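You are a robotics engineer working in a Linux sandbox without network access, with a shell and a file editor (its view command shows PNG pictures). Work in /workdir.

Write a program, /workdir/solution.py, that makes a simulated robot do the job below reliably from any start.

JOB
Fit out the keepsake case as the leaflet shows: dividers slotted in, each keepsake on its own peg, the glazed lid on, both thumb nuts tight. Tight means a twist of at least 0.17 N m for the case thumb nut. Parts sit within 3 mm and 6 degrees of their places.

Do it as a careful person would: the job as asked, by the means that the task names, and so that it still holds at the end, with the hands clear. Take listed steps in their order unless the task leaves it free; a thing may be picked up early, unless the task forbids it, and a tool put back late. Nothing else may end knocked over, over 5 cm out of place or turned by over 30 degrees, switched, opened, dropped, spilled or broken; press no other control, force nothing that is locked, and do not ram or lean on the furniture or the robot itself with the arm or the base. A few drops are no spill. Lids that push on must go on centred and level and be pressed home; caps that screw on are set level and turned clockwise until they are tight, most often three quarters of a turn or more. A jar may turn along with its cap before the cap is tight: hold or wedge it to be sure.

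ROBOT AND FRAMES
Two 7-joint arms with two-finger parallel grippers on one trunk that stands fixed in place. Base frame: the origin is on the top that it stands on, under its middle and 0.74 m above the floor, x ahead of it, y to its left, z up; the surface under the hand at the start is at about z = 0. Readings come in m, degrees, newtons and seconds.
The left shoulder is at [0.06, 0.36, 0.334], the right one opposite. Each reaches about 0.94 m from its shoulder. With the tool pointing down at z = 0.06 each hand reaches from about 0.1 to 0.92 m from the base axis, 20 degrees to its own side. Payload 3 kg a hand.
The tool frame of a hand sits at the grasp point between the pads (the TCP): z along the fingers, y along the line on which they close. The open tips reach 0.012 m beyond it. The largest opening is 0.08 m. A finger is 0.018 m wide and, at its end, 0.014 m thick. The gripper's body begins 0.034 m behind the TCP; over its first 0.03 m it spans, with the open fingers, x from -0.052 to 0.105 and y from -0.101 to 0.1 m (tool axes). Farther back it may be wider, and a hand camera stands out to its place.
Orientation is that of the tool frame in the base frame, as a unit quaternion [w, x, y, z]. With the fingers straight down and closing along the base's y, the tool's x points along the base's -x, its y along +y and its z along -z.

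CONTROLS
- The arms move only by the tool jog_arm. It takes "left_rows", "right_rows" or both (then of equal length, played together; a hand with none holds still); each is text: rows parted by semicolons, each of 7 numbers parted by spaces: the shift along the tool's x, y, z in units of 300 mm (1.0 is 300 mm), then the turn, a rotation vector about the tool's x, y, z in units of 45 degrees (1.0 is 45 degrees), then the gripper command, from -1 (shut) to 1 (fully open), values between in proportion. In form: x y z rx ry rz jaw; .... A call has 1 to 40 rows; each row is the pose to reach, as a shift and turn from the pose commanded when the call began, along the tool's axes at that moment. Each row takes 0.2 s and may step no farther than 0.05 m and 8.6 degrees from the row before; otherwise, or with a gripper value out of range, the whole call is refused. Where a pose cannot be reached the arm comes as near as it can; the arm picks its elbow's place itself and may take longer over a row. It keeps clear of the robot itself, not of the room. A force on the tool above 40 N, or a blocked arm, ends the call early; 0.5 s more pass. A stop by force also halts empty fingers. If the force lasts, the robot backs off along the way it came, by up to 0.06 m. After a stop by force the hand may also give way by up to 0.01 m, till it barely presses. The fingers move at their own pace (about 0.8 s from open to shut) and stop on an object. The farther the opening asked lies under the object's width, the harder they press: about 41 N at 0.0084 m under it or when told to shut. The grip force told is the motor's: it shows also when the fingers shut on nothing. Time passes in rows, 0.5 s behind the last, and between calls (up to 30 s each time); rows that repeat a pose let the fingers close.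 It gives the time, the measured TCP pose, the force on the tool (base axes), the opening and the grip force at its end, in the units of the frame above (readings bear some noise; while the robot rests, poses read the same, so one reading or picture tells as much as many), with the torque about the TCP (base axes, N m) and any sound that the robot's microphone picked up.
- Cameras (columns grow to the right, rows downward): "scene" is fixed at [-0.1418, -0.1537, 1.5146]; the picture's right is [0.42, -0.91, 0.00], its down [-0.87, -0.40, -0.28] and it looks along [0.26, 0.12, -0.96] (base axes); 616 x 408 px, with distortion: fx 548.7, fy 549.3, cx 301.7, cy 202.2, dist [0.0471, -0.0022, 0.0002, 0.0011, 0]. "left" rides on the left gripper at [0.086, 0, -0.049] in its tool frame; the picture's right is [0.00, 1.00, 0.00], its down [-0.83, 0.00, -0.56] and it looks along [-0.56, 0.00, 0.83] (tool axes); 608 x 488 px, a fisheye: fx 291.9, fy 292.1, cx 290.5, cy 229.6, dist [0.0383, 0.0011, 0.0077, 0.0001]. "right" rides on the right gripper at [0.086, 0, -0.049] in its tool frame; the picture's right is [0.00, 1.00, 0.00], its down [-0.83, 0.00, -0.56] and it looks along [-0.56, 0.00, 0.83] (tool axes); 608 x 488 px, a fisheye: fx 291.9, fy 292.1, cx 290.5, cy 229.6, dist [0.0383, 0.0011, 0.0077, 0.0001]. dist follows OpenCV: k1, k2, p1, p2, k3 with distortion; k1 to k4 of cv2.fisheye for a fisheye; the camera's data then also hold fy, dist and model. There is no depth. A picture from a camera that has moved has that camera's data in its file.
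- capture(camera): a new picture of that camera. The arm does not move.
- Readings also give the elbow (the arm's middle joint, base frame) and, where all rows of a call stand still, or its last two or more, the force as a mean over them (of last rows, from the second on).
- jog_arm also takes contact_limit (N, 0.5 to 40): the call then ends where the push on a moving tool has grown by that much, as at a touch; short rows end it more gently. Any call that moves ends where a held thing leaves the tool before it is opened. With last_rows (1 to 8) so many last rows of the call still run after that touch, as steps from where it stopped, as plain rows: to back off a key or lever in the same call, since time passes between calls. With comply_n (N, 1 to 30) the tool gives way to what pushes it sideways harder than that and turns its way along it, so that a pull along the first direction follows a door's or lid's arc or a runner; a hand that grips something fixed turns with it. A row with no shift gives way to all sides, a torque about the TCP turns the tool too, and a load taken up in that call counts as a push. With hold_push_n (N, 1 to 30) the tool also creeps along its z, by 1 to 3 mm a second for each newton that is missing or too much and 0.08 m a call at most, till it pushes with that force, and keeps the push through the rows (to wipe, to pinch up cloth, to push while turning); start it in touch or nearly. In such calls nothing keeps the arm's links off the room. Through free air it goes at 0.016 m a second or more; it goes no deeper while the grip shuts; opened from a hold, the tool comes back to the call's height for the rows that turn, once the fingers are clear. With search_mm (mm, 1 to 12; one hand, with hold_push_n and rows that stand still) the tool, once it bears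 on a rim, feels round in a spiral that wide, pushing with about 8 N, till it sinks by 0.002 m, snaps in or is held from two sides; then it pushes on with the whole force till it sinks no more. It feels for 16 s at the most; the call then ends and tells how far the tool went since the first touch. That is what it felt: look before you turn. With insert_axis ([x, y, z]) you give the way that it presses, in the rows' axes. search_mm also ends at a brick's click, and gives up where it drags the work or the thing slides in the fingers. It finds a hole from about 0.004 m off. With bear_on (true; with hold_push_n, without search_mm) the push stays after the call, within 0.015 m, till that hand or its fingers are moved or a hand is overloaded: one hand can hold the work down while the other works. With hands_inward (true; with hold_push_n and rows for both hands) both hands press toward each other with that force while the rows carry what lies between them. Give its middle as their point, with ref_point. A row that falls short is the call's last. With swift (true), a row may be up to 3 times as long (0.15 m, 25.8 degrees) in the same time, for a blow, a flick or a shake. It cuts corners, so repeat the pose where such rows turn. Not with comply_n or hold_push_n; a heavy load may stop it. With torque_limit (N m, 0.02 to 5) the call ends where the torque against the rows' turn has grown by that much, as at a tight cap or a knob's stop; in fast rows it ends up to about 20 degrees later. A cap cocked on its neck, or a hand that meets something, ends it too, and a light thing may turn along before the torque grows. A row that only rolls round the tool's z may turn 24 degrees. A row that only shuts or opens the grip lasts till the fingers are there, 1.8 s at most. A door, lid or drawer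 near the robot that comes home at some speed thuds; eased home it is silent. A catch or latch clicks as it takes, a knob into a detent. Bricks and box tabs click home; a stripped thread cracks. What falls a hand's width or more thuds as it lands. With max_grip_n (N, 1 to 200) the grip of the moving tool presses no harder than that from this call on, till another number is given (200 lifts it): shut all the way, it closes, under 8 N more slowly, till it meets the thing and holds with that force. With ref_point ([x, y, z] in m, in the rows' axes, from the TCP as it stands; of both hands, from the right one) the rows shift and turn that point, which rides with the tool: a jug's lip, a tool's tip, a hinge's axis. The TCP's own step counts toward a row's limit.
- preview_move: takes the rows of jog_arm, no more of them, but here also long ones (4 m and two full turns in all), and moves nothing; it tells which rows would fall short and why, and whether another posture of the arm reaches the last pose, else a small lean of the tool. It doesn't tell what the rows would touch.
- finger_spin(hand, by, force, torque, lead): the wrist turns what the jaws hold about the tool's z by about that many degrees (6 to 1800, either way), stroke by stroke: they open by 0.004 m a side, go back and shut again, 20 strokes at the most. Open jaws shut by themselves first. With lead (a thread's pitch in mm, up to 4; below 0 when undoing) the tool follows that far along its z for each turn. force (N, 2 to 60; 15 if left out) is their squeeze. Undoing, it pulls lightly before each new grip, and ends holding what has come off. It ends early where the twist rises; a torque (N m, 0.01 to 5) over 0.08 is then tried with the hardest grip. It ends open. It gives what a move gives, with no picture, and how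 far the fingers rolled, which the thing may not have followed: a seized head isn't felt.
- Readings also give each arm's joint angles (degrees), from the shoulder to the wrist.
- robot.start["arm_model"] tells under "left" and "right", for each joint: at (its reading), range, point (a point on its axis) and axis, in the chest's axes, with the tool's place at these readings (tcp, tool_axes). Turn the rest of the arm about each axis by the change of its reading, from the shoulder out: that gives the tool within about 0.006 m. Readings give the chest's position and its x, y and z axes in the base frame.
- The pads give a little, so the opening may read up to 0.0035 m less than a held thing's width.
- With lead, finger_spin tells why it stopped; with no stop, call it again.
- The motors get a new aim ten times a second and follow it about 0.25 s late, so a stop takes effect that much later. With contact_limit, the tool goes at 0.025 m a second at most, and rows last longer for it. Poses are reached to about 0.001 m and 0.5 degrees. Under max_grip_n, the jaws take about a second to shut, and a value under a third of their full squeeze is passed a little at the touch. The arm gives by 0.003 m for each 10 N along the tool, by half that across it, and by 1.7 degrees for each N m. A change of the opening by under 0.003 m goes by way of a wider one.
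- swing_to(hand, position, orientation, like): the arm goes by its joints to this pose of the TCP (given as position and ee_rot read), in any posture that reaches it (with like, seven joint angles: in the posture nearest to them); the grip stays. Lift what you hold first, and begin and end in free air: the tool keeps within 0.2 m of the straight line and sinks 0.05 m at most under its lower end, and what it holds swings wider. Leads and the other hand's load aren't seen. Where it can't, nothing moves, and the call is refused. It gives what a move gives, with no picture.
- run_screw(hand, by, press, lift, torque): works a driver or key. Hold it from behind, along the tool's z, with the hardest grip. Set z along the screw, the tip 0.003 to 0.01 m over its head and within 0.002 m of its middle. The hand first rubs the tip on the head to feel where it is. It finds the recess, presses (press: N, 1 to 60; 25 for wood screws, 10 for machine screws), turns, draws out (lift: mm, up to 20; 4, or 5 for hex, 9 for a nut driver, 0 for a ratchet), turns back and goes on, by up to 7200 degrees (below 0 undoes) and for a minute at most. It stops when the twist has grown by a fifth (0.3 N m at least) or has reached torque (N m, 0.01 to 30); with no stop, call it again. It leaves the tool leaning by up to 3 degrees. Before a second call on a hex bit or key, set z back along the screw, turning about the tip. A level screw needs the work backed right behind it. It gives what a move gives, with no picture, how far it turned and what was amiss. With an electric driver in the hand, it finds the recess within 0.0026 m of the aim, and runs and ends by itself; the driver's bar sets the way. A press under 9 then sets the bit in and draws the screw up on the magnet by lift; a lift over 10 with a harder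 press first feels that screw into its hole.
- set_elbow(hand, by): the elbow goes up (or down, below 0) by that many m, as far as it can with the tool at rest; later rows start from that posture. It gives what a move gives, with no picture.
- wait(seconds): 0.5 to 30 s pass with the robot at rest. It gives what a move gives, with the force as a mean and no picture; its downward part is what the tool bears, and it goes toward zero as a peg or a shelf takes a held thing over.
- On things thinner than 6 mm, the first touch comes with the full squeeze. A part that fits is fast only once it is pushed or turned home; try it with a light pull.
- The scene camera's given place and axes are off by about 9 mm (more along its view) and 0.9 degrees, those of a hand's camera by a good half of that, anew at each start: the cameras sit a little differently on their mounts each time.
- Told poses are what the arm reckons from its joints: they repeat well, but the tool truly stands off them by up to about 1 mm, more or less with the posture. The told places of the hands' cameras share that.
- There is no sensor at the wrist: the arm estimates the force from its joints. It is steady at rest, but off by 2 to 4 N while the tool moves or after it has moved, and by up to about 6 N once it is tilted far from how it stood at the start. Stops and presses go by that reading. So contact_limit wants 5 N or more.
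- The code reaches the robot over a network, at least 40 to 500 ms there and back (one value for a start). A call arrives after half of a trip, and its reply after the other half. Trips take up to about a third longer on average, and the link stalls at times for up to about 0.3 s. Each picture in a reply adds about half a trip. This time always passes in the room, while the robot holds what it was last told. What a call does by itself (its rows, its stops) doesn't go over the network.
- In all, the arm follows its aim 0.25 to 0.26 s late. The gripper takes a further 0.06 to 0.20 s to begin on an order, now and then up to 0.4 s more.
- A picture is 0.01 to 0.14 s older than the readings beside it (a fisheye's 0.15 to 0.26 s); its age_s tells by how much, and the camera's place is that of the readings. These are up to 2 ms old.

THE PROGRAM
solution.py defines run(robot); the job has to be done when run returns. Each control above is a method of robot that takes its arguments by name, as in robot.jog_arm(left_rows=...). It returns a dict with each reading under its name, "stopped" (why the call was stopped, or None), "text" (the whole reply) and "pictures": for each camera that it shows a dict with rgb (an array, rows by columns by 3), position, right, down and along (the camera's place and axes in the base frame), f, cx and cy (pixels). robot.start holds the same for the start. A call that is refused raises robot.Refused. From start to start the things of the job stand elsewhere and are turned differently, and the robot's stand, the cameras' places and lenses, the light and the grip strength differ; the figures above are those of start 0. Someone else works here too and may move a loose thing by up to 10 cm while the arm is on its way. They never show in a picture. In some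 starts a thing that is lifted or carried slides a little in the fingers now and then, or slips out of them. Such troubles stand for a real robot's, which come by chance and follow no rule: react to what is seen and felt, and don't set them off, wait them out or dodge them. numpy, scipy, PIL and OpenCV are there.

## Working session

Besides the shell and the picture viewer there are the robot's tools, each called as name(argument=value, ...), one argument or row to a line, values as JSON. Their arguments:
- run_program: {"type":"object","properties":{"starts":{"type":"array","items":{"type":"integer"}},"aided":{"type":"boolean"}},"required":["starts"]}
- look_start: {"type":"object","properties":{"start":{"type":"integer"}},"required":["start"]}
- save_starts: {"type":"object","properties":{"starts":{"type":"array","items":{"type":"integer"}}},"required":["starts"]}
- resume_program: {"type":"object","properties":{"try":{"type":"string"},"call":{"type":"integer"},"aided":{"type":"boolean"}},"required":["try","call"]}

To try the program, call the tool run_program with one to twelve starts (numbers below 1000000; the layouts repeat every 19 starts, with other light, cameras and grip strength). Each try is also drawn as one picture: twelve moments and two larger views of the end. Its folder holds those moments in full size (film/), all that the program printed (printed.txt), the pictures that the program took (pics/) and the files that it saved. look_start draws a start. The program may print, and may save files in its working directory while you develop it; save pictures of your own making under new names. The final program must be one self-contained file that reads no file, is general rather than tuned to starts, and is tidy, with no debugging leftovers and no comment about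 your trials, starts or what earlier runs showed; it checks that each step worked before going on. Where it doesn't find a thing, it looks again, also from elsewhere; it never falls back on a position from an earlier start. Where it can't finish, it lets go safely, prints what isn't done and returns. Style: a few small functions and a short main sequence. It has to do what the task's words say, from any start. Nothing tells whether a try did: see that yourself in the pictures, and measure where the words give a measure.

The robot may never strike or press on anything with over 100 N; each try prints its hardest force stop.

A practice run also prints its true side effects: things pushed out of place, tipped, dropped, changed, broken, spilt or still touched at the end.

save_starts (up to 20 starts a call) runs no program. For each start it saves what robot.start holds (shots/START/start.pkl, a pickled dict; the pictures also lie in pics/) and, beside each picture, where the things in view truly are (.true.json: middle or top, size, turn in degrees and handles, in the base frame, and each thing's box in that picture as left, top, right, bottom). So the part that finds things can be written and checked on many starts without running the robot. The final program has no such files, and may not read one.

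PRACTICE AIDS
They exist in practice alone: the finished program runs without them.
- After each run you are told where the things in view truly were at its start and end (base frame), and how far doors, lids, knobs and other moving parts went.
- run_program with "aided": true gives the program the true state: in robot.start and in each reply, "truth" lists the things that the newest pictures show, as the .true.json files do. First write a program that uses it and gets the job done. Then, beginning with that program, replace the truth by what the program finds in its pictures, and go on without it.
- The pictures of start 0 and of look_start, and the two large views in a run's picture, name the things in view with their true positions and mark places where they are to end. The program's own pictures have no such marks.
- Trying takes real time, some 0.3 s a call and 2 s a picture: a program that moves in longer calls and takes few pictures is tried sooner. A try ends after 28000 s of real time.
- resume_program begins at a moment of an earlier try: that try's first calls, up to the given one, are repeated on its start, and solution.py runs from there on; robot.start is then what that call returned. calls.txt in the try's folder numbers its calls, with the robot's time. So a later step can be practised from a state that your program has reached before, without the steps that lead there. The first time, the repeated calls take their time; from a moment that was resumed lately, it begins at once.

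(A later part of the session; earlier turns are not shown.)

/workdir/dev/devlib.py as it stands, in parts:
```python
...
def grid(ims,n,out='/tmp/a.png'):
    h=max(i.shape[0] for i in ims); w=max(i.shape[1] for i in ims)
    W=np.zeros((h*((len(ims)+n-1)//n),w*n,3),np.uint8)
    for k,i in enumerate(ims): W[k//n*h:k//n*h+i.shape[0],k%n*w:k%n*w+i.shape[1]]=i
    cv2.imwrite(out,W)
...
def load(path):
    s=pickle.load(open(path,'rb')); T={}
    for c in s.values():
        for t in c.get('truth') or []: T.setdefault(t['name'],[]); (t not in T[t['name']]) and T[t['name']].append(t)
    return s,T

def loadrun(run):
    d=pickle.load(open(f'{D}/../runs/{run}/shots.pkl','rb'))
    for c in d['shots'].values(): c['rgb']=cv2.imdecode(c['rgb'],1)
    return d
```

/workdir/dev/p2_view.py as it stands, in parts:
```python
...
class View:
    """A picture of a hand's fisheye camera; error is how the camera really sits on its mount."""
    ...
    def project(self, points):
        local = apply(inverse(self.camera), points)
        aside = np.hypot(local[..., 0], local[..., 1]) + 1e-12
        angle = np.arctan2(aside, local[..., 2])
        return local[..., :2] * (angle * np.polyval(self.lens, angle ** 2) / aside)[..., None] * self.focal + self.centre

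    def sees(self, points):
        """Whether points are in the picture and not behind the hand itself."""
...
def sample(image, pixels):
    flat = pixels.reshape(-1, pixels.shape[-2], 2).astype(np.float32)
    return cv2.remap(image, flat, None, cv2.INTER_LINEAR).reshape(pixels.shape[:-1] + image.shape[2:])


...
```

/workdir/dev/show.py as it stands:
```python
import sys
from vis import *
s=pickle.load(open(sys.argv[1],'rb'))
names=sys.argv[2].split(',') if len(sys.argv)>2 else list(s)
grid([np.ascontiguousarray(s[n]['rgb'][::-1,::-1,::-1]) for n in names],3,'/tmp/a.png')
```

View /workdir/runs/016_start0/film.png

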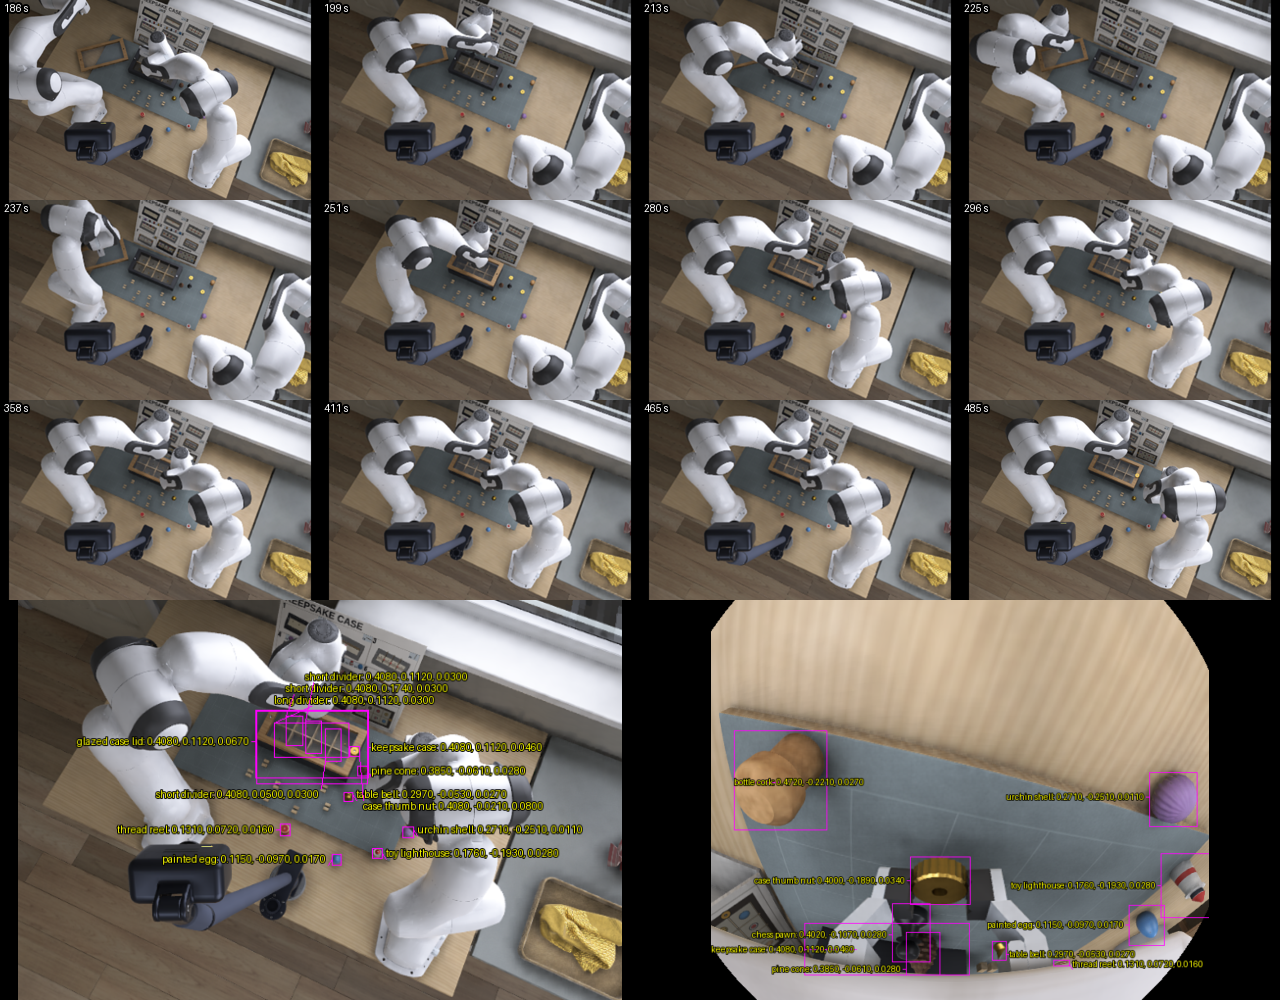

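```bash
cd /workdir/runs; ls -la --time-style=full-iso 007_start1 007_start4 007_start1/pics 007_start4/pics | cut -c30- | head -60; tail -12 011_start0/calls.txt | cut -c1-150; ls 016_start0; head -3 016_start0/calls.txt | cut -c1-200; wc -l 016_start0/calls.txt
```

```text
 4096 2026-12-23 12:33:28.539789626 +0000 .
 4096 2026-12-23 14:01:46.963551680 +0000 ..
  808 1970-01-01 00:00:00.000000000 +0000 calls.txt
 4096 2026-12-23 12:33:28.531789626 +0000 film
37604 1970-01-01 00:00:00.000000000 +0000 film.png
 4096 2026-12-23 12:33:09.416552132 +0000 pics
    0 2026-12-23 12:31:11.046660446 +0000 printed.txt
05155 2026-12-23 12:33:14.255790268 +0000 shots.pkl
 3425 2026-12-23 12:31:10.522491402 +0000 solution.py



96 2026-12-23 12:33:09.416552132 +0000 .
96 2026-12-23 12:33:28.539789626 +0000 ..
71 1970-01-01 00:00:00.000000000 +0000 000_left.json
34 1970-01-01 00:00:00.000000000 +0000 000_left.png
71 1970-01-01 00:00:00.000000000 +0000 000_right.json
73 1970-01-01 00:00:00.000000000 +0000 000_right.png
77 1970-01-01 00:00:00.000000000 +0000 000_scene.json
28 1970-01-01 00:00:00.000000000 +0000 000_scene.png
68 1970-01-01 00:00:00.000000000 +0000 008_right.json
34 1970-01-01 00:00:00.000000000 +0000 008_right.png
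75 1970-01-01 00:00:00.000000000 +0000 012_right.json
59 1970-01-01 00:00:00.000000000 +0000 012_right.png
75 1970-01-01 00:00:00.000000000 +0000 015_right.json
63 1970-01-01 00:00:00.000000000 +0000 015_right.png
70 1970-01-01 00:00:00.000000000 +0000 019_right.json
31 1970-01-01 00:00:00.000000000 +0000 019_right.png
69 1970-01-01 00:00:00.000000000 +0000 023_right.json
87 1970-01-01 00:00:00.000000000 +0000 023_right.png
71 1970-01-01 00:00:00.000000000 +0000 026_right.json
69 1970-01-01 00:00:00.000000000 +0000 026_right.png
74 1970-01-01 00:00:00.000000000 +0000 031_right.json
48 1970-01-01 00:00:00.000000000 +0000 031_right.png
68 1970-01-01 00:00:00.000000000 +0000 036_left.json
53 1970-01-01 00:00:00.000000000 +0000 036_left.png
70 1970-01-01 00:00:00.000000000 +0000 040_left.json
39 1970-01-01 00:00:00.000000000 +0000 040_left.png
72 1970-01-01 00:00:00.000000000 +0000 043_left.json
63 1970-01-01 00:00:00.000000000 +0000 043_left.png
72 1970-01-01 00:00:00.000000000 +0000 047_left.json
64 1970-01-01 00:00:00.000000000 +0000 047_left.png
70 1970-01-01 00:00:00.000000000 +0000 050_left.json
88 1970-01-01 00:00:00.000000000 +0000 050_left.png
69 1970-01-01 00:00:00.000000000 +0000 054_left.json
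56 1970-01-01 00:00:00.000000000 +0000 054_left.png
74 1970-01-01 00:00:00.000000000 +0000 058_left.json
11 1970-01-01 00:00:00.000000000 +0000 058_left.png



 4096 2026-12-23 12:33:29.003789605 +0000 .
 4096 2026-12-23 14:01:46.963551680 +0000 ..
  808 1970-01-01 00:00:00.000000000 +0000 calls.txt
 4096 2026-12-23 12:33:28.991789606 +0000 film
69829 1970-01-01 00:00:00.000000000 +0000 film.png
 4096 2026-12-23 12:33:09.469091622 +0000 pics
    0 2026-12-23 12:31:11.906154176 +0000 printed.txt
200 267.4 s wait
201 267.5 s capture
202 268.6 s jog_arm
203 272.8 s jog_arm
204 274.4 s jog_arm
205 279.6 s jog_arm
206 280.7 s wait
207 280.8 s capture
208 282.0 s jog_arm
209 283.1 s wait
210 283.2 s capture
211 284.4 s jog_arm
calls.txt
film
film.png
pics
printed.txt
shots.pkl
solution.py
1 1.0 s jog_arm
2 4.5 s jog_arm
3 5.3 s jog_arm
275 016_start0/calls.txt
```

```bash
cd /workdir/dev
python show.py ../runs/007_start4/shots.pkl rs0,rs1,rs2,ls0,ls1,ls2; python - <<'EOF'
import sys; sys.path.insert(0,'/workdir/dev')
from devlib import *
s,T=load('/workdir/runs/007_start4/shots.pkl')
print(list(s), [k for k in s['rs0'] if k!='rgb'])
for n in ('chess pawn','toy lighthouse'): print(T[n])
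for N in (3,5,6,7,8,9):
    for t in json.load(open(f'/workdir/shots/{N}/pics/000_scene.true.json'))['things']:
        if t['tilt']>5: print(N,t)
EOF
```

```text
['rs0', 'rs1', 'rs2', 'rc0', 'rc1', 'rc2', 'rc3', 'ls0', 'ls1', 'ls2', 'lc0', 'lc1', 'lc2', 'lc3'] ['position', 'right', 'down', 'along', 'f', 'cx', 'cy', 'fy', 'dist', 'model', 'age_s', 'truth', 'aim', 'at', 'hand', 'opening', 'tcp']
[{'name': 'chess pawn', 'centre': [0.126, -0.012, 0.01], 'size': [0.026, 0.026, 0.038], 'yaw': 109.0, 'tilt': 99, 'foot_top_z': [-0.01, 0.03]}]
[{'name': 'toy lighthouse', 'centre': [0.29, -0.268, 0.011], 'size': [0.024, 0.024, 0.038], 'yaw': 178.0, 'tilt': 92, 'foot_top_z': [-0.005, 0.027]}]
3 {'name': 'table bell', 'centre': [0.471, -0.252, 0.022], 'size': [0.028, 0.028, 0.036], 'yaw': 12.0, 'tilt': 22, 'foot_top_z': [-0.001, 0.045], 'box': [416, 144, 431, 157]}
5 {'name': 'case thumb nut', 'centre': [0.161, 0.095, 0.01], 'size': [0.025, 0.025, 0.01], 'yaw': -24.0, 'tilt': 24, 'foot_top_z': [-0.002, 0.021], 'box': [305, 241, 314, 250]}
6 {'name': 'case thumb nut', 'centre': [0.288, -0.141, 0.011], 'size': [0.025, 0.025, 0.01], 'yaw': 120.0, 'tilt': 32, 'foot_top_z': [-0.002, 0.024], 'box': [345, 219, 354, 229]}
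7 {'name': 'thread reel', 'centre': [0.127, -0.027, 0.013], 'size': [0.026, 0.026, 0.032], 'yaw': -101.0, 'tilt': 90, 'foot_top_z': [-0.003, 0.028], 'box': [316, 301, 334, 317]}
8 {'name': 'thread reel', 'centre': [0.272, -0.33, 0.013], 'size': [0.026, 0.026, 0.032], 'yaw': 170.0, 'tilt': 90, 'foot_top_z': [-0.005, 0.031], 'box': [404, 159, 424, 175]}
8 {'name': 'toy lighthouse', 'centre': [0.553, -0.254, 0.011], 'size': [0.024, 0.024, 0.038], 'yaw': 87.0, 'tilt': 92, 'foot_top_z': [-0.006, 0.028], 'box': [308, 71, 324, 88]}
9 {'name': 'bottle cork', 'centre': [0.148, -0.033, 0.013], 'size': [0.027, 0.027, 0.035], 'yaw': -103.0, 'tilt': 82, 'foot_top_z': [-0.007, 0.033], 'box': [314, 299, 334, 318]}
```

View /tmp/a.png

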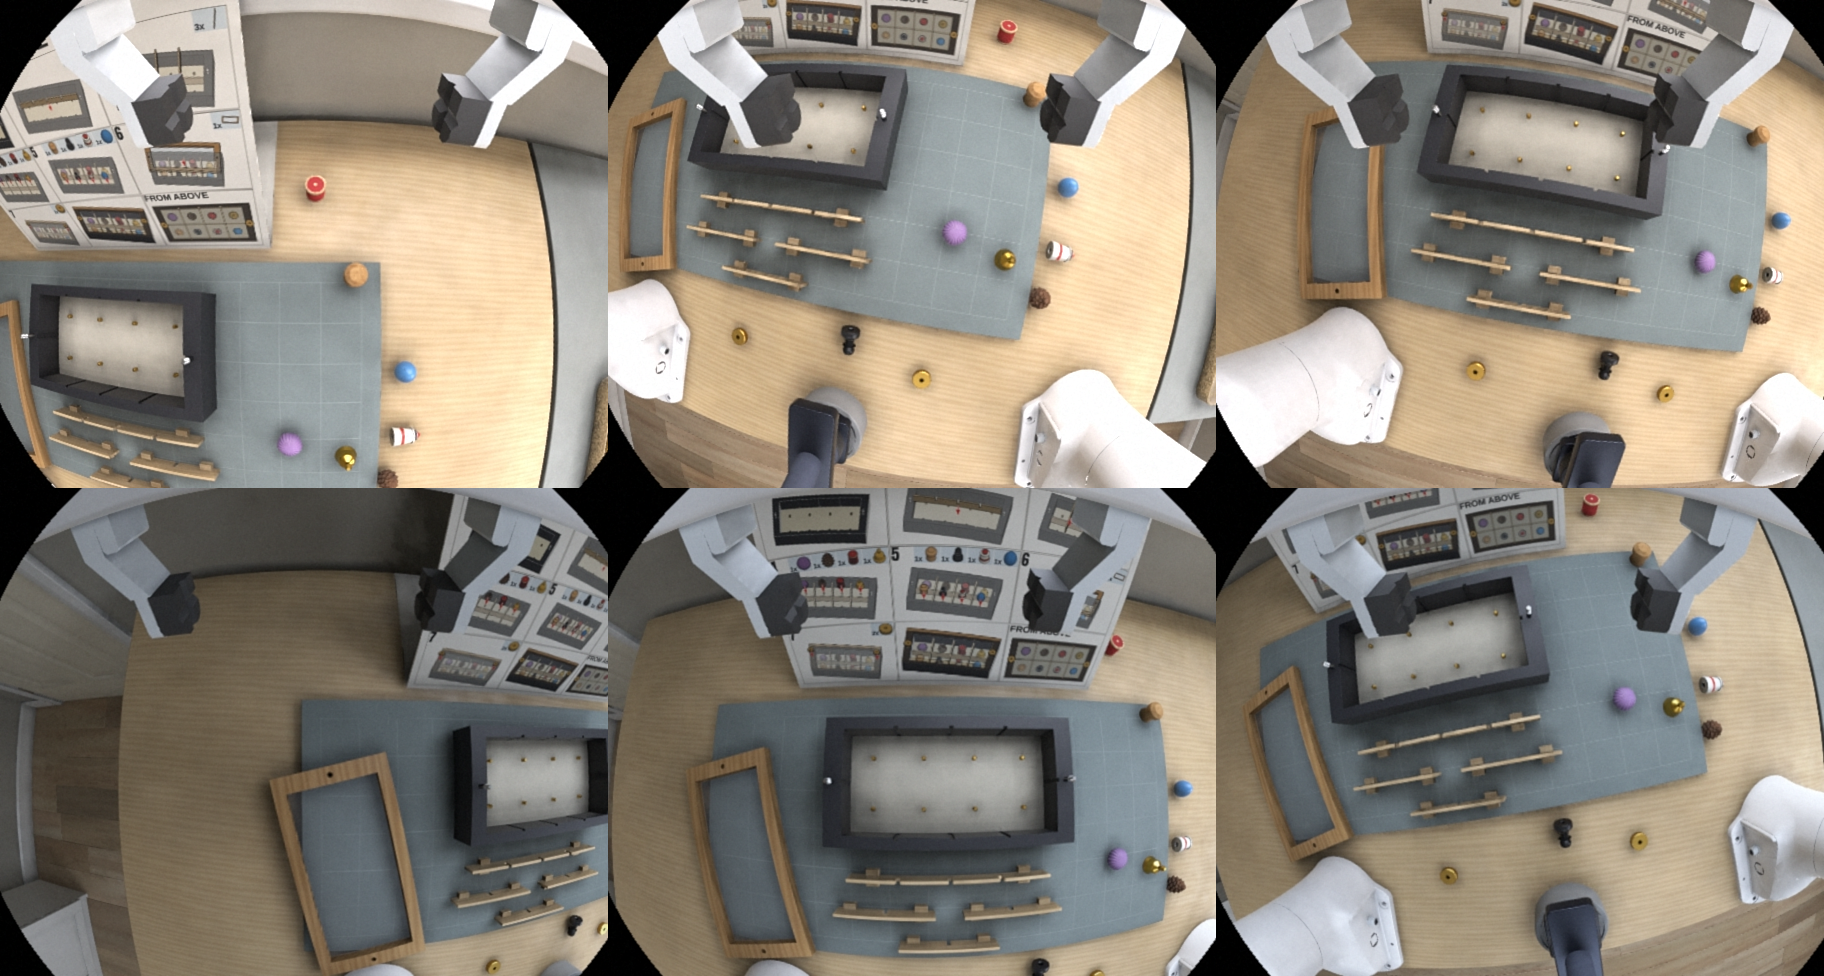

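```bash
cd /workdir/dev; cat > c1.py <<'EOF'
from devlib import *
TONE=np.array([[1/3,1,0],[1/3,-1,-1],[1/3,0,1]],np.float32)
def tone(im): return np.log(np.asarray(im,np.float32)+10)@TONE
rows={}
ims=[]
for N in range(19):
    st=pickle.load(open(f'../shots/{N}/start.pkl','rb'))
    T=json.load(open(f'../shots/{N}/pics/000_scene.true.json'))['things']
    ld=[t for t in T if t['name']=='long divider'][0]['centre']; mc=np.array([ld[0]+.058,ld[1]])
    for h in ('left','right'):
        v=View(st['pictures'][h],.08,np.eye(4)); t=tone(cv2.GaussianBlur(v.image,(0,0),1))
        g=np.array([(x,y,0.005) for x in np.arange(.1,.6,.01) for y in np.arange(-.4,.62,.01)]); g=g[v.sees(g)]
        d=np.abs(g[:,:2]-mc)-[.175,.35]; on=d.max(1)<-.015; off=(d.max(1)>.02)&~((g[:,0]>mc[0]+.17)&(abs(g[:,1]-mc[1])<.25))
        c=sample(t,v.project(g)[None])[0]
        m=np.median(c[on],0) if on.sum()>30 else np.full(3,np.nan); tb=np.median(c[off],0)
        print(N,h,on.sum(),off.sum(),'mat',m.round(2),'table',tb.round(2),'diff',(tb-m).round(2))
EOF
python c1.py
```

```text
0 left 354 271 mat [ 4.49 -0.05  0.01] table [ 4.59  0.15 -0.25] diff [ 0.1   0.21 -0.26]
0 right 358 348 mat [ 4.74 -0.08  0.05] table [ 5.15  0.1  -0.16] diff [ 0.41  0.19 -0.21]
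1 left 276 175 mat [ 4.76 -0.04  0.07] table [ 4.85  0.16 -0.18] diff [ 0.1   0.2  -0.26]
1 right 695 672 mat [ 4.96 -0.01  0.02] table [ 5.32  0.14 -0.17] diff [ 0.37  0.15 -0.19]
2 left 11 174 mat [nan nan nan] table [ 4.58  0.11 -0.19] diff [nan nan nan]
2 right 891 490 mat [ 4.88 -0.07  0.05] table [ 5.22  0.1  -0.15] diff [ 0.35  0.17 -0.2 ]
3 left 297 315 mat [ 4.49 -0.06  0.02] table [ 4.62  0.15 -0.24] diff [ 0.13  0.21 -0.26]
3 right 251 289 mat [ 4.79 -0.13  0.07] table [ 5.08  0.06 -0.14] diff [ 0.29  0.19 -0.21]
4 left 390 327 mat [ 4.47 -0.1   0.05] table [ 5.18  0.09 -0.16] diff [ 0.72  0.19 -0.21]
4 right 508 453 mat [ 5.02 -0.06  0.01] table [ 5.31  0.13 -0.2 ] diff [ 0.29  0.19 -0.21]
5 left 293 315 mat [ 4.61 -0.09  0.08] table [ 4.67  0.12 -0.18] diff [ 0.06  0.21 -0.26]
5 right 223 271 mat [ 4.72 -0.03  0.07] table [ 5.05  0.15 -0.14] diff [ 0.33  0.18 -0.21]
6 left 1241 585 mat [ 4.62 -0.03  0.02] table [ 5.25  0.13 -0.17] diff [ 0.63  0.16 -0.19]
6 right 617 643 mat [ 4.88 -0.04  0.05] table [ 5.21  0.11 -0.15] diff [ 0.34  0.15 -0.2 ]
7 left 849 148 mat [4.85 0.03 0.01] table [ 4.92  0.14 -0.2 ] diff [ 0.07  0.12 -0.21]
7 right 1124 851 mat [4.6  0.06 0.01] table [ 5.19  0.17 -0.19] diff [ 0.59  0.11 -0.2 ]
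8 left 622 286 mat [4.6  0.01 0.04] table [ 5.2   0.13 -0.18] diff [ 0.6   0.12 -0.21]
8 right 1164 420 mat [ 4.88 -0.03  0.05] table [ 5.3   0.11 -0.14] diff [ 0.43  0.14 -0.19]
9 left 638 144 mat [4.68 0.   0.01] table [ 4.8   0.15 -0.23] diff [ 0.11  0.15 -0.24]
9 right 596 632 mat [ 4.76 -0.01  0.03] table [ 5.25  0.13 -0.18] diff [ 0.49  0.15 -0.2 ]
10 left 756 208 mat [4.69 0.   0.03] table [ 4.77  0.18 -0.21] diff [ 0.08  0.18 -0.25]
10 right 1071 845 mat [ 4.64 -0.03  0.07] table [ 5.2   0.09 -0.14] diff [ 0.56  0.12 -0.2 ]
11 left 1007 456 mat [ 4.55 -0.04  0.05] table [ 5.08  0.12 -0.15] diff [ 0.53  0.16 -0.2 ]
11 right 132 369 mat [ 5.02 -0.11  0.07] table [ 5.28  0.08 -0.13] diff [ 0.26  0.19 -0.2 ]
12 left 479 400 mat [ 4.73 -0.08  0.05] table [ 4.89  0.12 -0.2 ] diff [ 0.16  0.2  -0.26]
12 right 321 305 mat [ 4.65 -0.08  0.05] table [ 5.15  0.09 -0.15] diff [ 0.5   0.17 -0.2 ]
13 left 1288 568 mat [ 4.63  0.01 -0.  ] table [ 4.73  0.17 -0.25] diff [ 0.1   0.16 -0.24]
13 right 521 466 mat [ 4.77 -0.04  0.04] table [ 5.19  0.12 -0.16] diff [ 0.42  0.16 -0.2 ]
14 left 1305 563 mat [ 4.64 -0.04  0.04] table [ 5.23  0.12 -0.16] diff [ 0.59  0.16 -0.2 ]
14 right 607 636 mat [ 4.77 -0.    0.04] table [ 5.16  0.13 -0.16] diff [ 0.39  0.13 -0.2 ]
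15 left 168 412 mat [ 4.6  -0.1   0.07] table [ 4.66  0.11 -0.19] diff [ 0.06  0.21 -0.26]
15 right 641 411 mat [ 5.01 -0.14  0.08] table [ 5.3   0.03 -0.11] diff [ 0.29  0.18 -0.2 ]
16 left 763 384 mat [ 4.53 -0.03  0.03] table [ 4.63  0.11 -0.2 ] diff [ 0.1   0.15 -0.23]
16 right 301 330 mat [ 4.92 -0.04  0.04] table [ 5.23  0.15 -0.17] diff [ 0.31  0.19 -0.21]
17 left 1559 318 mat [ 4.88 -0.03  0.06] table [ 5.02  0.14 -0.14] diff [ 0.14  0.17 -0.19]
17 right 1124 869 mat [ 4.75 -0.01  0.07] table [ 5.22  0.13 -0.12] diff [ 0.48  0.14 -0.2 ]
18 left 377 217 mat [ 4.49 -0.12  0.08] table [ 4.71  0.08 -0.18] diff [ 0.22  0.2  -0.26]
18 right 693 193 mat [ 5.01 -0.12  0.06] table [ 5.29  0.07 -0.14] diff [ 0.28  0.18 -0.2 ]
```

```bash
cd /workdir/dev; cat > c2.py <<'EOF'
from devlib import *
s,T=load('../runs/007_start4/shots.pkl')
for n in ('rs0','rs1','ls0','ls2'):
    v=View(s[n],.08,np.eye(4)); im=cv2.GaussianBlur(v.image,(0,0),3)
    g=np.array([(x,y,0.) for x in np.arange(.1,.75,.01) for y in np.r_[np.arange(-.42,-.3,.01),np.arange(.62,.8,.01)]]); g=g[v.sees(g)]
    c=sample(im,v.project(g)[None])[0]; c=c[(c[:,0]>c[:,2]*1.2)]
    for lo in range(60,250,25):
        k=(c[:,0]>lo)&(c[:,0]<lo+25)
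        if k.sum()>8:
            m=np.median(c[k],0); out=[]
            for K in (1e9,400,330,290):
                l=np.log(m/(K-m)); out.append(np.round([l[0]-l[1],l[2]-l[1]],2))
            print(n,k.sum(),m.round(),*out)
EOF
python c2.py
```

```text
rs0 38 [227. 196. 156.] [ 0.14 -0.23] [ 0.31 -0.41] [ 0.4  -0.49] [ 0.54 -0.59]
rs0 538 [254. 224. 182.] [ 0.12 -0.21] [ 0.31 -0.42] [ 0.45 -0.54] [ 0.72 -0.7 ]
rs1 15 [228. 197. 160.] [ 0.14 -0.21] [ 0.31 -0.38] [ 0.4  -0.46] [ 0.54 -0.55]
rs1 476 [253. 224. 183.] [ 0.12 -0.2 ] [ 0.31 -0.42] [ 0.45 -0.53] [ 0.72 -0.69]
ls0 135 [71. 62. 50.] [ 0.14 -0.22] [ 0.16 -0.26] [ 0.17 -0.27] [ 0.18 -0.28]
ls0 441 [102.  89.  70.] [ 0.13 -0.24] [ 0.17 -0.3 ] [ 0.18 -0.31] [ 0.19 -0.33]
ls0 361 [121. 107.  85.] [ 0.13 -0.24] [ 0.18 -0.31] [ 0.19 -0.33] [ 0.21 -0.35]
ls2 117 [128. 113.  89.] [ 0.13 -0.23] [ 0.18 -0.31] [ 0.2  -0.34] [ 0.22 -0.36]
ls2 10 [175. 161. 135.] [ 0.09 -0.17] [ 0.15 -0.27] [ 0.18 -0.31] [ 0.21 -0.35]
ls2 226 [205. 187. 159.] [ 0.09 -0.16] [ 0.18 -0.29] [ 0.23 -0.34] [ 0.29 -0.41]
ls2 118 [212. 195. 167.] [ 0.09 -0.15] [ 0.17 -0.28] [ 0.22 -0.34] [ 0.29 -0.41]
```

```bash
cd /workdir/dev; cat > c3.py <<'EOF'
from devlib import *
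TONE=np.array([[1/3,1,0],[1/3,-1,-1],[1/3,0,1]],np.float32)
def tone(im): return np.log(np.asarray(im,np.float32)+10)@TONE
GR=tone([(105,116,119),(180,157,125)])
def balanced(image):
    t=tone(cv2.GaussianBlur(image,(0,0),.8)); small=t[::8,::8]; cast=np.zeros_like(small)
    for tol in (.6,.4,.3):
        off=small[:,:,None]-GR
        w=np.exp(-.5*np.sum(((off-cast[:,:,None])/[tol,.045,.045])**2,-1))[...,None]
        from scipy.ndimage import gaussian_filter as G
        num,den=(w*off).sum(2),w.sum(2)
        cast=(G(num,(5,5,0))+.1*num.mean((0,1)))/(G(den,(5,5,0))+.1*den.mean()+1e-6)
    return t-cv2.resize(cast.astype(np.float32),t.shape[1::-1])
def untone(t): return np.clip(np.exp(t@np.linalg.inv(TONE))-10,0,255).astype(np.uint8)
if __name__=='__main__':
    rows={}; ims=[]
    for N in range(19):
        st=pickle.load(open(f'../shots/{N}/start.pkl','rb'))
        for h in ('left','right'):
            b=balanced(st['pictures'][h]['rgb'].astype(np.float32)); u=untone(b)
            for t in json.load(open(f'../shots/{N}/pics/000_{h}.true.json'))['things']:
                l,tp,r,bt=t['box']
                if 'divider' in t['name'] or t['name'] in('keepsake case','glazed case lid') or min(r-l,bt-tp)<12 or l<5 or tp<5 or r>600 or bt>480: continue
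                x,y=(l+r)//2,(tp+bt)//2; rows.setdefault(t['name'],[]).append((np.median(b[y-3:y+4,x-3:x+4].reshape(-1,3),0),cv2.resize(cv2.getRectSubPix(u,(int(1.5*max(r-l,bt-tp)),)*2,(x,y)),(72,72),interpolation=cv2.INTER_CUBIC)))
    for n,r in rows.items():
        a=np.array([x[0] for x in r]); print(n,len(a),untone(np.median(a,0)),np.percentile(a,[15,50,85],axis=0).T.round(2).tolist())
        ims+=([x[1][::-1,::-1,::-1] for x in r]+[np.zeros((72,72,3),np.uint8)]*24)[:24]
    grid(ims,24); print(GR)
EOF
python c3.py
```

```text
Traceback (most recent call last):
  File "/workdir/dev/c3.py", line 22, in <module>
    l,tp,r,bt=t['box']
              ~^^^^^^^
KeyError: 'box'
```

View /tmp/a.png

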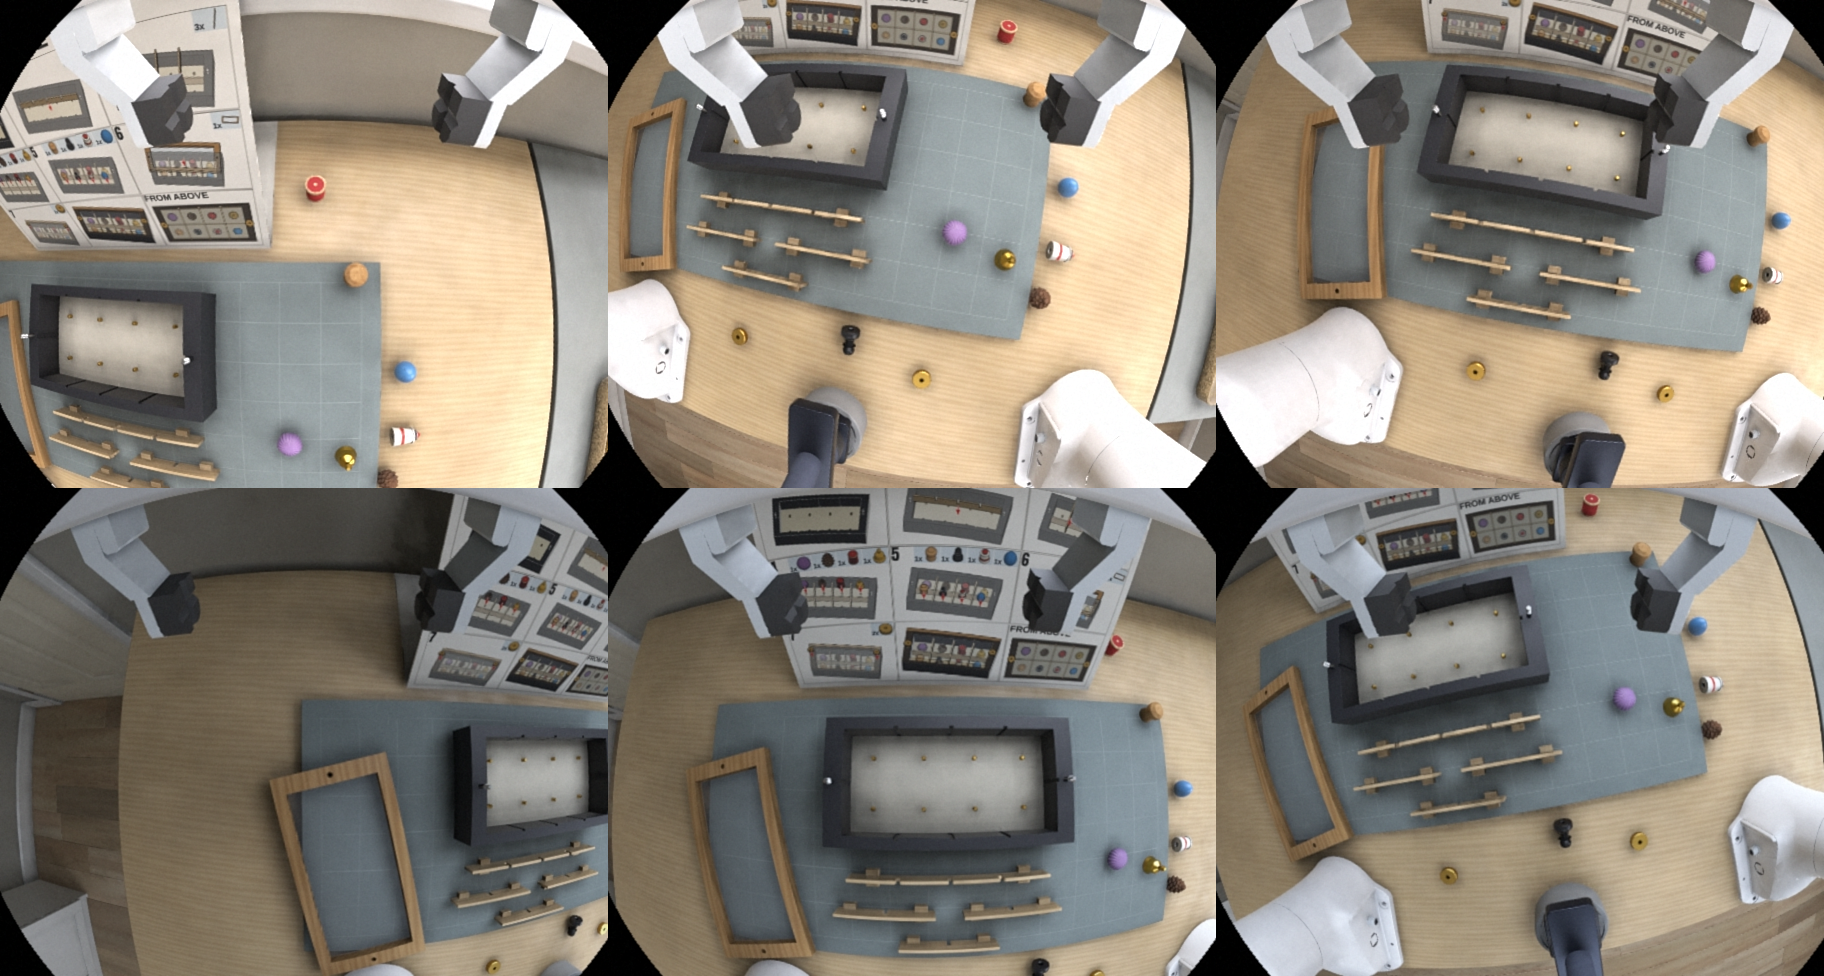

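```bash
cd /workdir/dev; head -c 600 ../shots/0/pics/000_right.true.json; echo; grep -c box ../shots/*/pics/000_right.true.json | head -5; python - <<'EOF'
import pickle
st=pickle.load(open('/workdir/shots/3/start.pkl','rb')); print([k for k in st if not k.startswith(('left','right'))])
EOF
```

```text
{"time_s": 0.0, "things": [{"name": "keepsake case", "centre": [0.407, 0.115, 0.046], "size": [0.288, 0.148, 0.073], "yaw": -90.0, "tilt": 0, "foot_top_z": [0.009, 0.082], "box": [489, -28, 637, 138]}, {"name": "long divider", "centre": [0.289, 0.115, 0.022], "size": [0.249, 0.004, 0.026], "yaw": -90.0, "tilt": 0, "foot_top_z": [0.009, 0.035], "box": [551, -32, 600, 4]}, {"name": "short divider", "centre": [0.242, 0.195, 0.022], "size": [0.125, 0.004, 0.026], "yaw": -90.0, "tilt": 0, "foot_top_z": [0.009, 0.035]}, {"name": "short divider", "centre": [0.242, 0.035, 0.022], "size": [0.125, 0.004
../shots/0/pics/000_right.true.json:1
../shots/1/pics/000_right.true.json:1
../shots/10/pics/000_right.true.json:1
../shots/11/pics/000_right.true.json:1
../shots/12/pics/000_right.true.json:1
['stopped', 'text', 'time_s', 'chest position', 'chest axes', 'pictures', 'arm_model']
```

```bash
cd /workdir/dev; sed -i "s/l,tp,r,bt=t\['box'\]/l,tp,r,bt=t.get('box',[0,0,0,0])/" c3.py; python c3.py
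```

```text
case thumb nut 12 [142 115  57] [[4.23, 4.69, 4.84], [0.17, 0.2, 0.21], [-0.67, -0.62, -0.59]]
pine cone 8 [68 50 39] [[3.84, 4.12, 4.32], [0.24, 0.26, 0.29], [-0.23, -0.21, -0.18]]
bottle cork 22 [170 134  91] [[4.49, 4.93, 4.98], [0.21, 0.22, 0.25], [-0.37, -0.35, -0.33]]
chess pawn 7 [38 39 40] [[3.59, 3.9, 4.07], [-0.04, -0.01, 0.02], [-0.01, 0.03, 0.05]]
toy lighthouse 16 [139 119 118] [[4.72, 4.91, 5.1], [0.01, 0.14, 0.25], [-0.04, -0.02, -0.01]]
table bell 14 [146 118  47] [[4.2, 4.65, 4.86], [0.15, 0.2, 0.23], [-0.89, -0.81, -0.74]]
painted egg 9 [ 80 123 163] [[4.55, 4.85, 5.02], [-0.43, -0.39, -0.35], [0.26, 0.27, 0.31]]
urchin shell 9 [139 112 158] [[4.87, 4.98, 5.04], [0.19, 0.2, 0.22], [0.3, 0.31, 0.33]]
thread reel 5 [152  86  74] [[4.62, 4.7, 4.7], [0.47, 0.53, 0.56], [-0.15, -0.13, -0.07]]
keepsake leaflet 2 [109 124 131] [[4.82, 4.88, 4.94], [-0.13, -0.12, -0.11], [0.04, 0.05, 0.06]]
[[ 4.8137 -0.0913  0.0235]
 [ 5.0901  0.129  -0.2127]]
```

View /tmp/a.png

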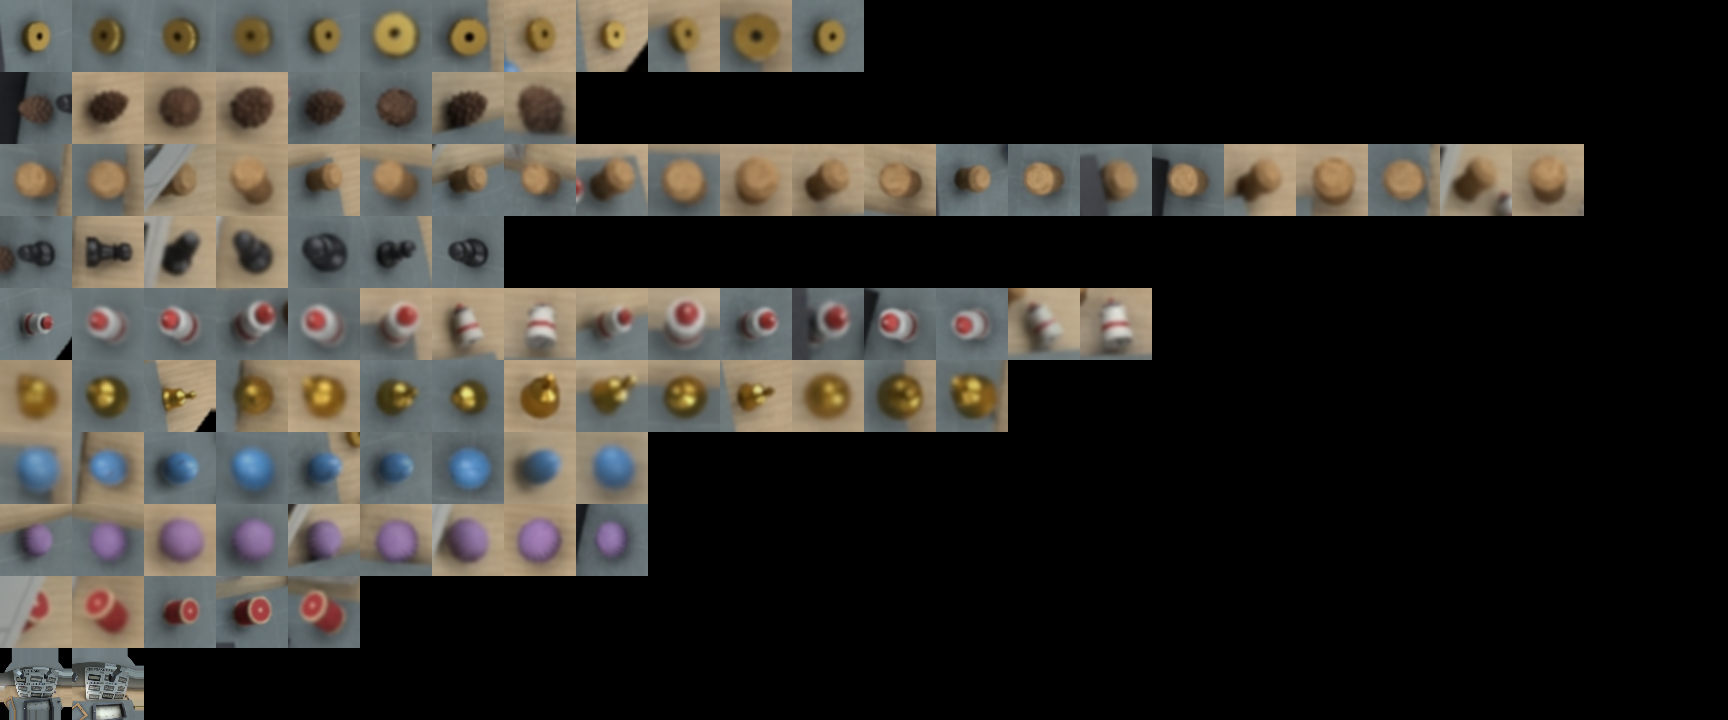

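```bash
cd /workdir/dev; cat > c4.py <<'EOF'
from c3 import *
PAINTS = {"mat": (105,116,119), "table": (180,157,125), "cork": (150,115,75), "brass": (140,112,48), "brown": (66,48,37), "black": (40,41,44), "white": (165,163,158), "red": (140,45,45), "blue": (80,123,163), "violet": (139,112,158)}
PT=tone(list(PAINTS.values())); print(PT.round(2))
s,T=load('../runs/007_start4/shots.pkl'); s1,_=load('../runs/007_start1/shots.pkl'); d=loadrun('015_start0')['shots']
ims=[]
for c in (s['rs1'],s['ls1'],s1['rs2']):
    b=balanced(c['rgb'].astype(np.float32)); e=np.sum(((b[:,:,None]-PT)/[.3,.05,.05])**2,-1)
    ims.append(untone(b)[::-1,::-1,::-1]); ims.append(np.array(list(PAINTS.values()),np.uint8)[e.argmin(-1)][::-1,::-1,::-1])
grid(ims[::2]+ims[1::2],3)
EOF
python c4.py
```

```text
[[ 4.81 -0.09  0.02]
 [ 5.09  0.13 -0.21]
 [ 4.78  0.25 -0.39]
 [ 4.63  0.21 -0.74]
 [ 4.08  0.27 -0.21]
 [ 3.94 -0.02  0.06]
 [ 5.15  0.01 -0.03]
 [ 4.34  1.    0.  ]
 [ 4.85 -0.39  0.26]
 [ 4.98  0.2   0.32]]
```

View /tmp/a.png

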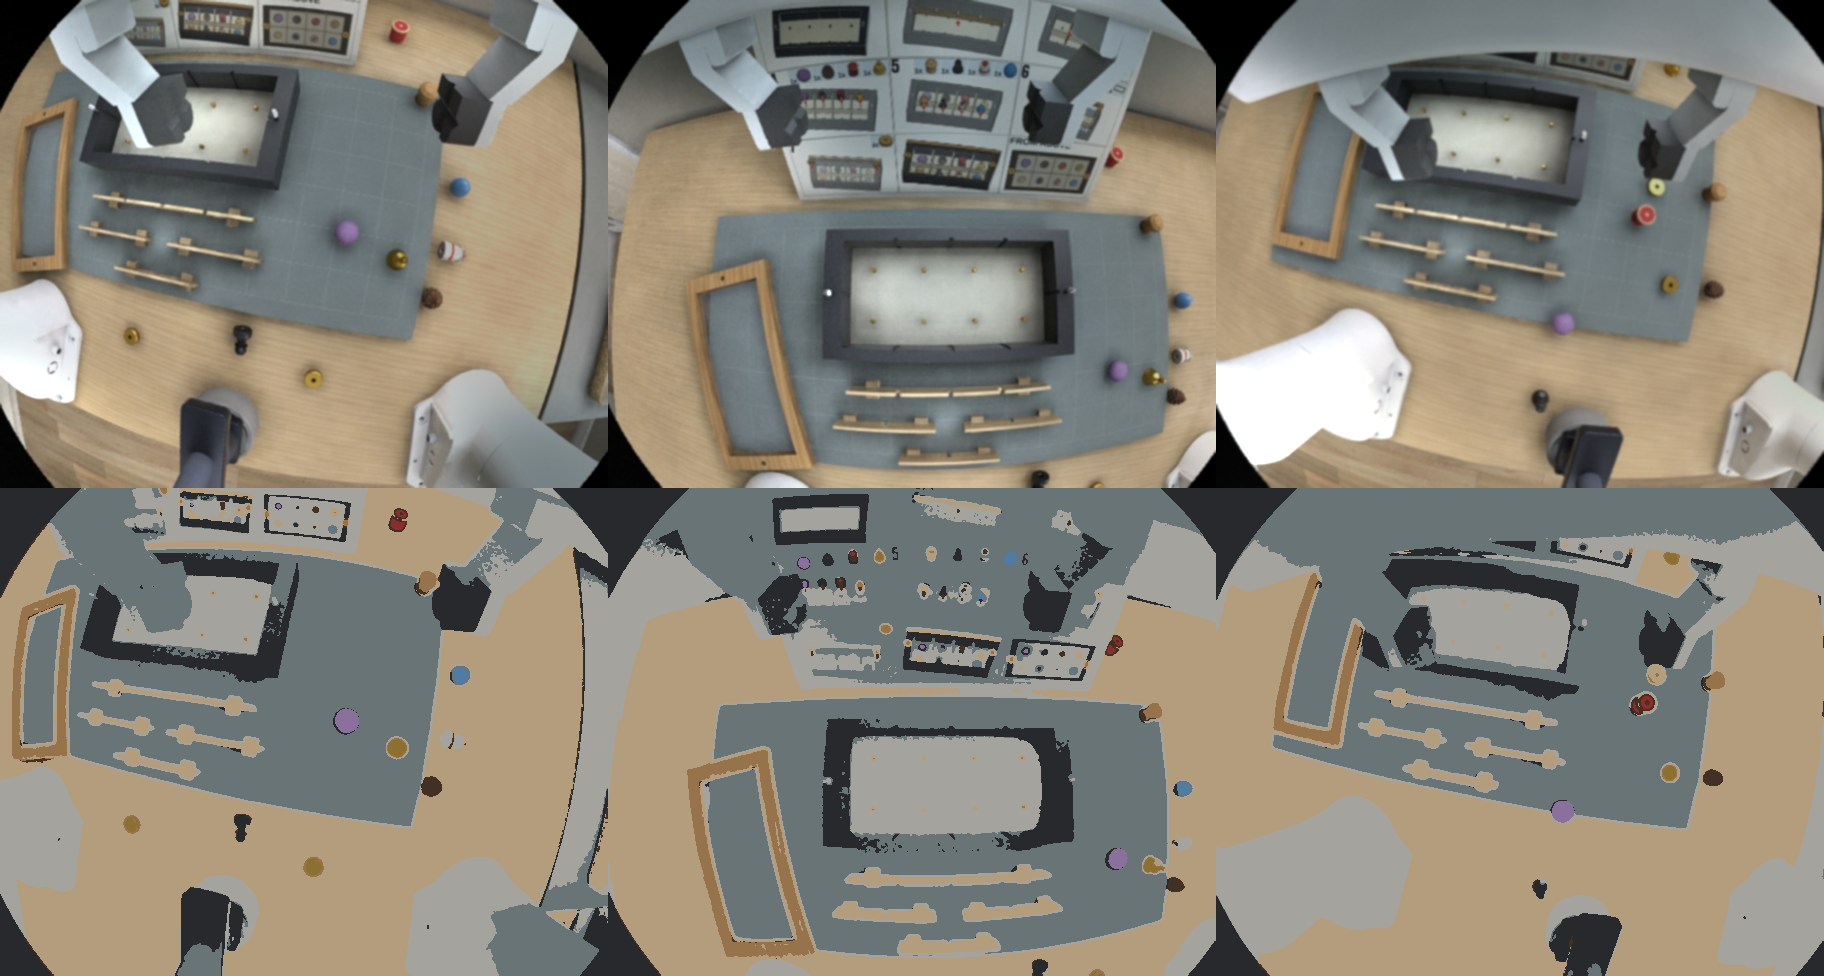

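```bash
cd /workdir/dev; cat > c5.py <<'EOF'
from c3 import *
s,T=load('../runs/007_start4/shots.pkl'); s1,_=load('../runs/007_start1/shots.pkl')
def pr(c,pts,label):
    b=balanced(c['rgb'].astype(np.float32))[::-1,::-1]
    print(label,[ (untone(b[y,x]).tolist(),b[y,x].astype(float).round(2).tolist()) for x,y in pts])
pr(s['rs1'],[(x,251) for x in range(440,468,3)],'lighthouse')
pr(s['rs1'],[(399,y) for y in range(20,46,3)],'reel')
pr(s1['rs2'],[(1657-1216+d,186) for d in range(-9,10,3)],'nut')
pr(s1['rs2'],[(370,150),(200,100),(300,190),(300,85)],'rim')
pr(s['ls1'],[(930-608,360),(1060-608,260),(838-608,270)],'rim')
pr(s['ls1'],[(930-608,y) for y in range(385,400,2)],'divider')
pr(s['ls1'],[(750-608,275),(710-608,360),(790-608,400)],'lid')
EOF
python c5.py
```

```text
lighthouse [([98, 93, 86], [4.63, 0.05, -0.07]), ([78, 74, 66], [4.42, 0.05, -0.1]), ([179, 179, 177], [5.24, 0.0, -0.01]), ([184, 184, 183], [5.27, -0.0, -0.01]), ([165, 119, 116], [4.96, 0.31, -0.02]), ([183, 174, 171], [5.23, 0.05, -0.01]), ([184, 184, 182], [5.27, -0.0, -0.01]), ([175, 171, 166], [5.2, 0.02, -0.03]), ([151, 133, 117], [4.97, 0.12, -0.12]), ([182, 157, 128], [5.11, 0.14, -0.19])]
reel [([189, 132, 113], [5.02, 0.34, -0.15]), ([181, 76, 73], [4.71, 0.79, -0.04]), ([189, 89, 84], [4.81, 0.69, -0.05]), ([186, 103, 91], [4.88, 0.55, -0.11]), ([156, 104, 83], [4.8, 0.38, -0.2]), ([124, 42, 40], [4.26, 0.95, -0.03]), ([125, 42, 42], [4.27, 0.95, -0.0]), ([119, 47, 43], [4.3, 0.82, -0.08]), ([142, 111, 89], [4.81, 0.23, -0.2])]
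nut [([100, 97, 64], [4.56, 0.03, -0.37]), ([194, 200, 141], [5.23, -0.03, -0.33]), ([177, 178, 123], [5.12, -0.0, -0.35]), ([104, 97, 50], [4.51, 0.07, -0.57]), ([189, 192, 136], [5.2, -0.02, -0.32]), ([182, 188, 140], [5.19, -0.03, -0.28]), ([114, 122, 115], [4.85, -0.06, -0.06])]
rim [([89, 93, 99], [4.65, -0.04, 0.06]), ([70, 73, 69], [4.4, -0.04, -0.05]), ([46, 48, 49], [4.06, -0.02, 0.02]), ([61, 67, 71], [4.34, -0.07, 0.06])]
rim [([75, 81, 88], [4.52, -0.07, 0.08]), ([72, 75, 80], [4.46, -0.04, 0.06]), ([61, 65, 72], [4.34, -0.06, 0.08])]
divider [([85, 92, 93], [4.61, -0.07, 0.01]), ([98, 98, 91], [4.66, 0.0, -0.07]), ([118, 109, 92], [4.76, 0.07, -0.15]), ([129, 118, 97], [4.82, 0.08, -0.18]), ([200, 188, 158], [5.26, 0.06, -0.16]), ([234, 219, 190], [5.41, 0.06, -0.14]), ([138, 135, 122], [4.95, 0.02, -0.09]), ([99, 106, 107], [4.74, -0.06, 0.01])]
lid [([171, 138, 97], [4.96, 0.2, -0.32]), ([104, 92, 77], [4.62, 0.12, -0.15]), ([160, 129, 89], [4.89, 0.2, -0.33])]
```

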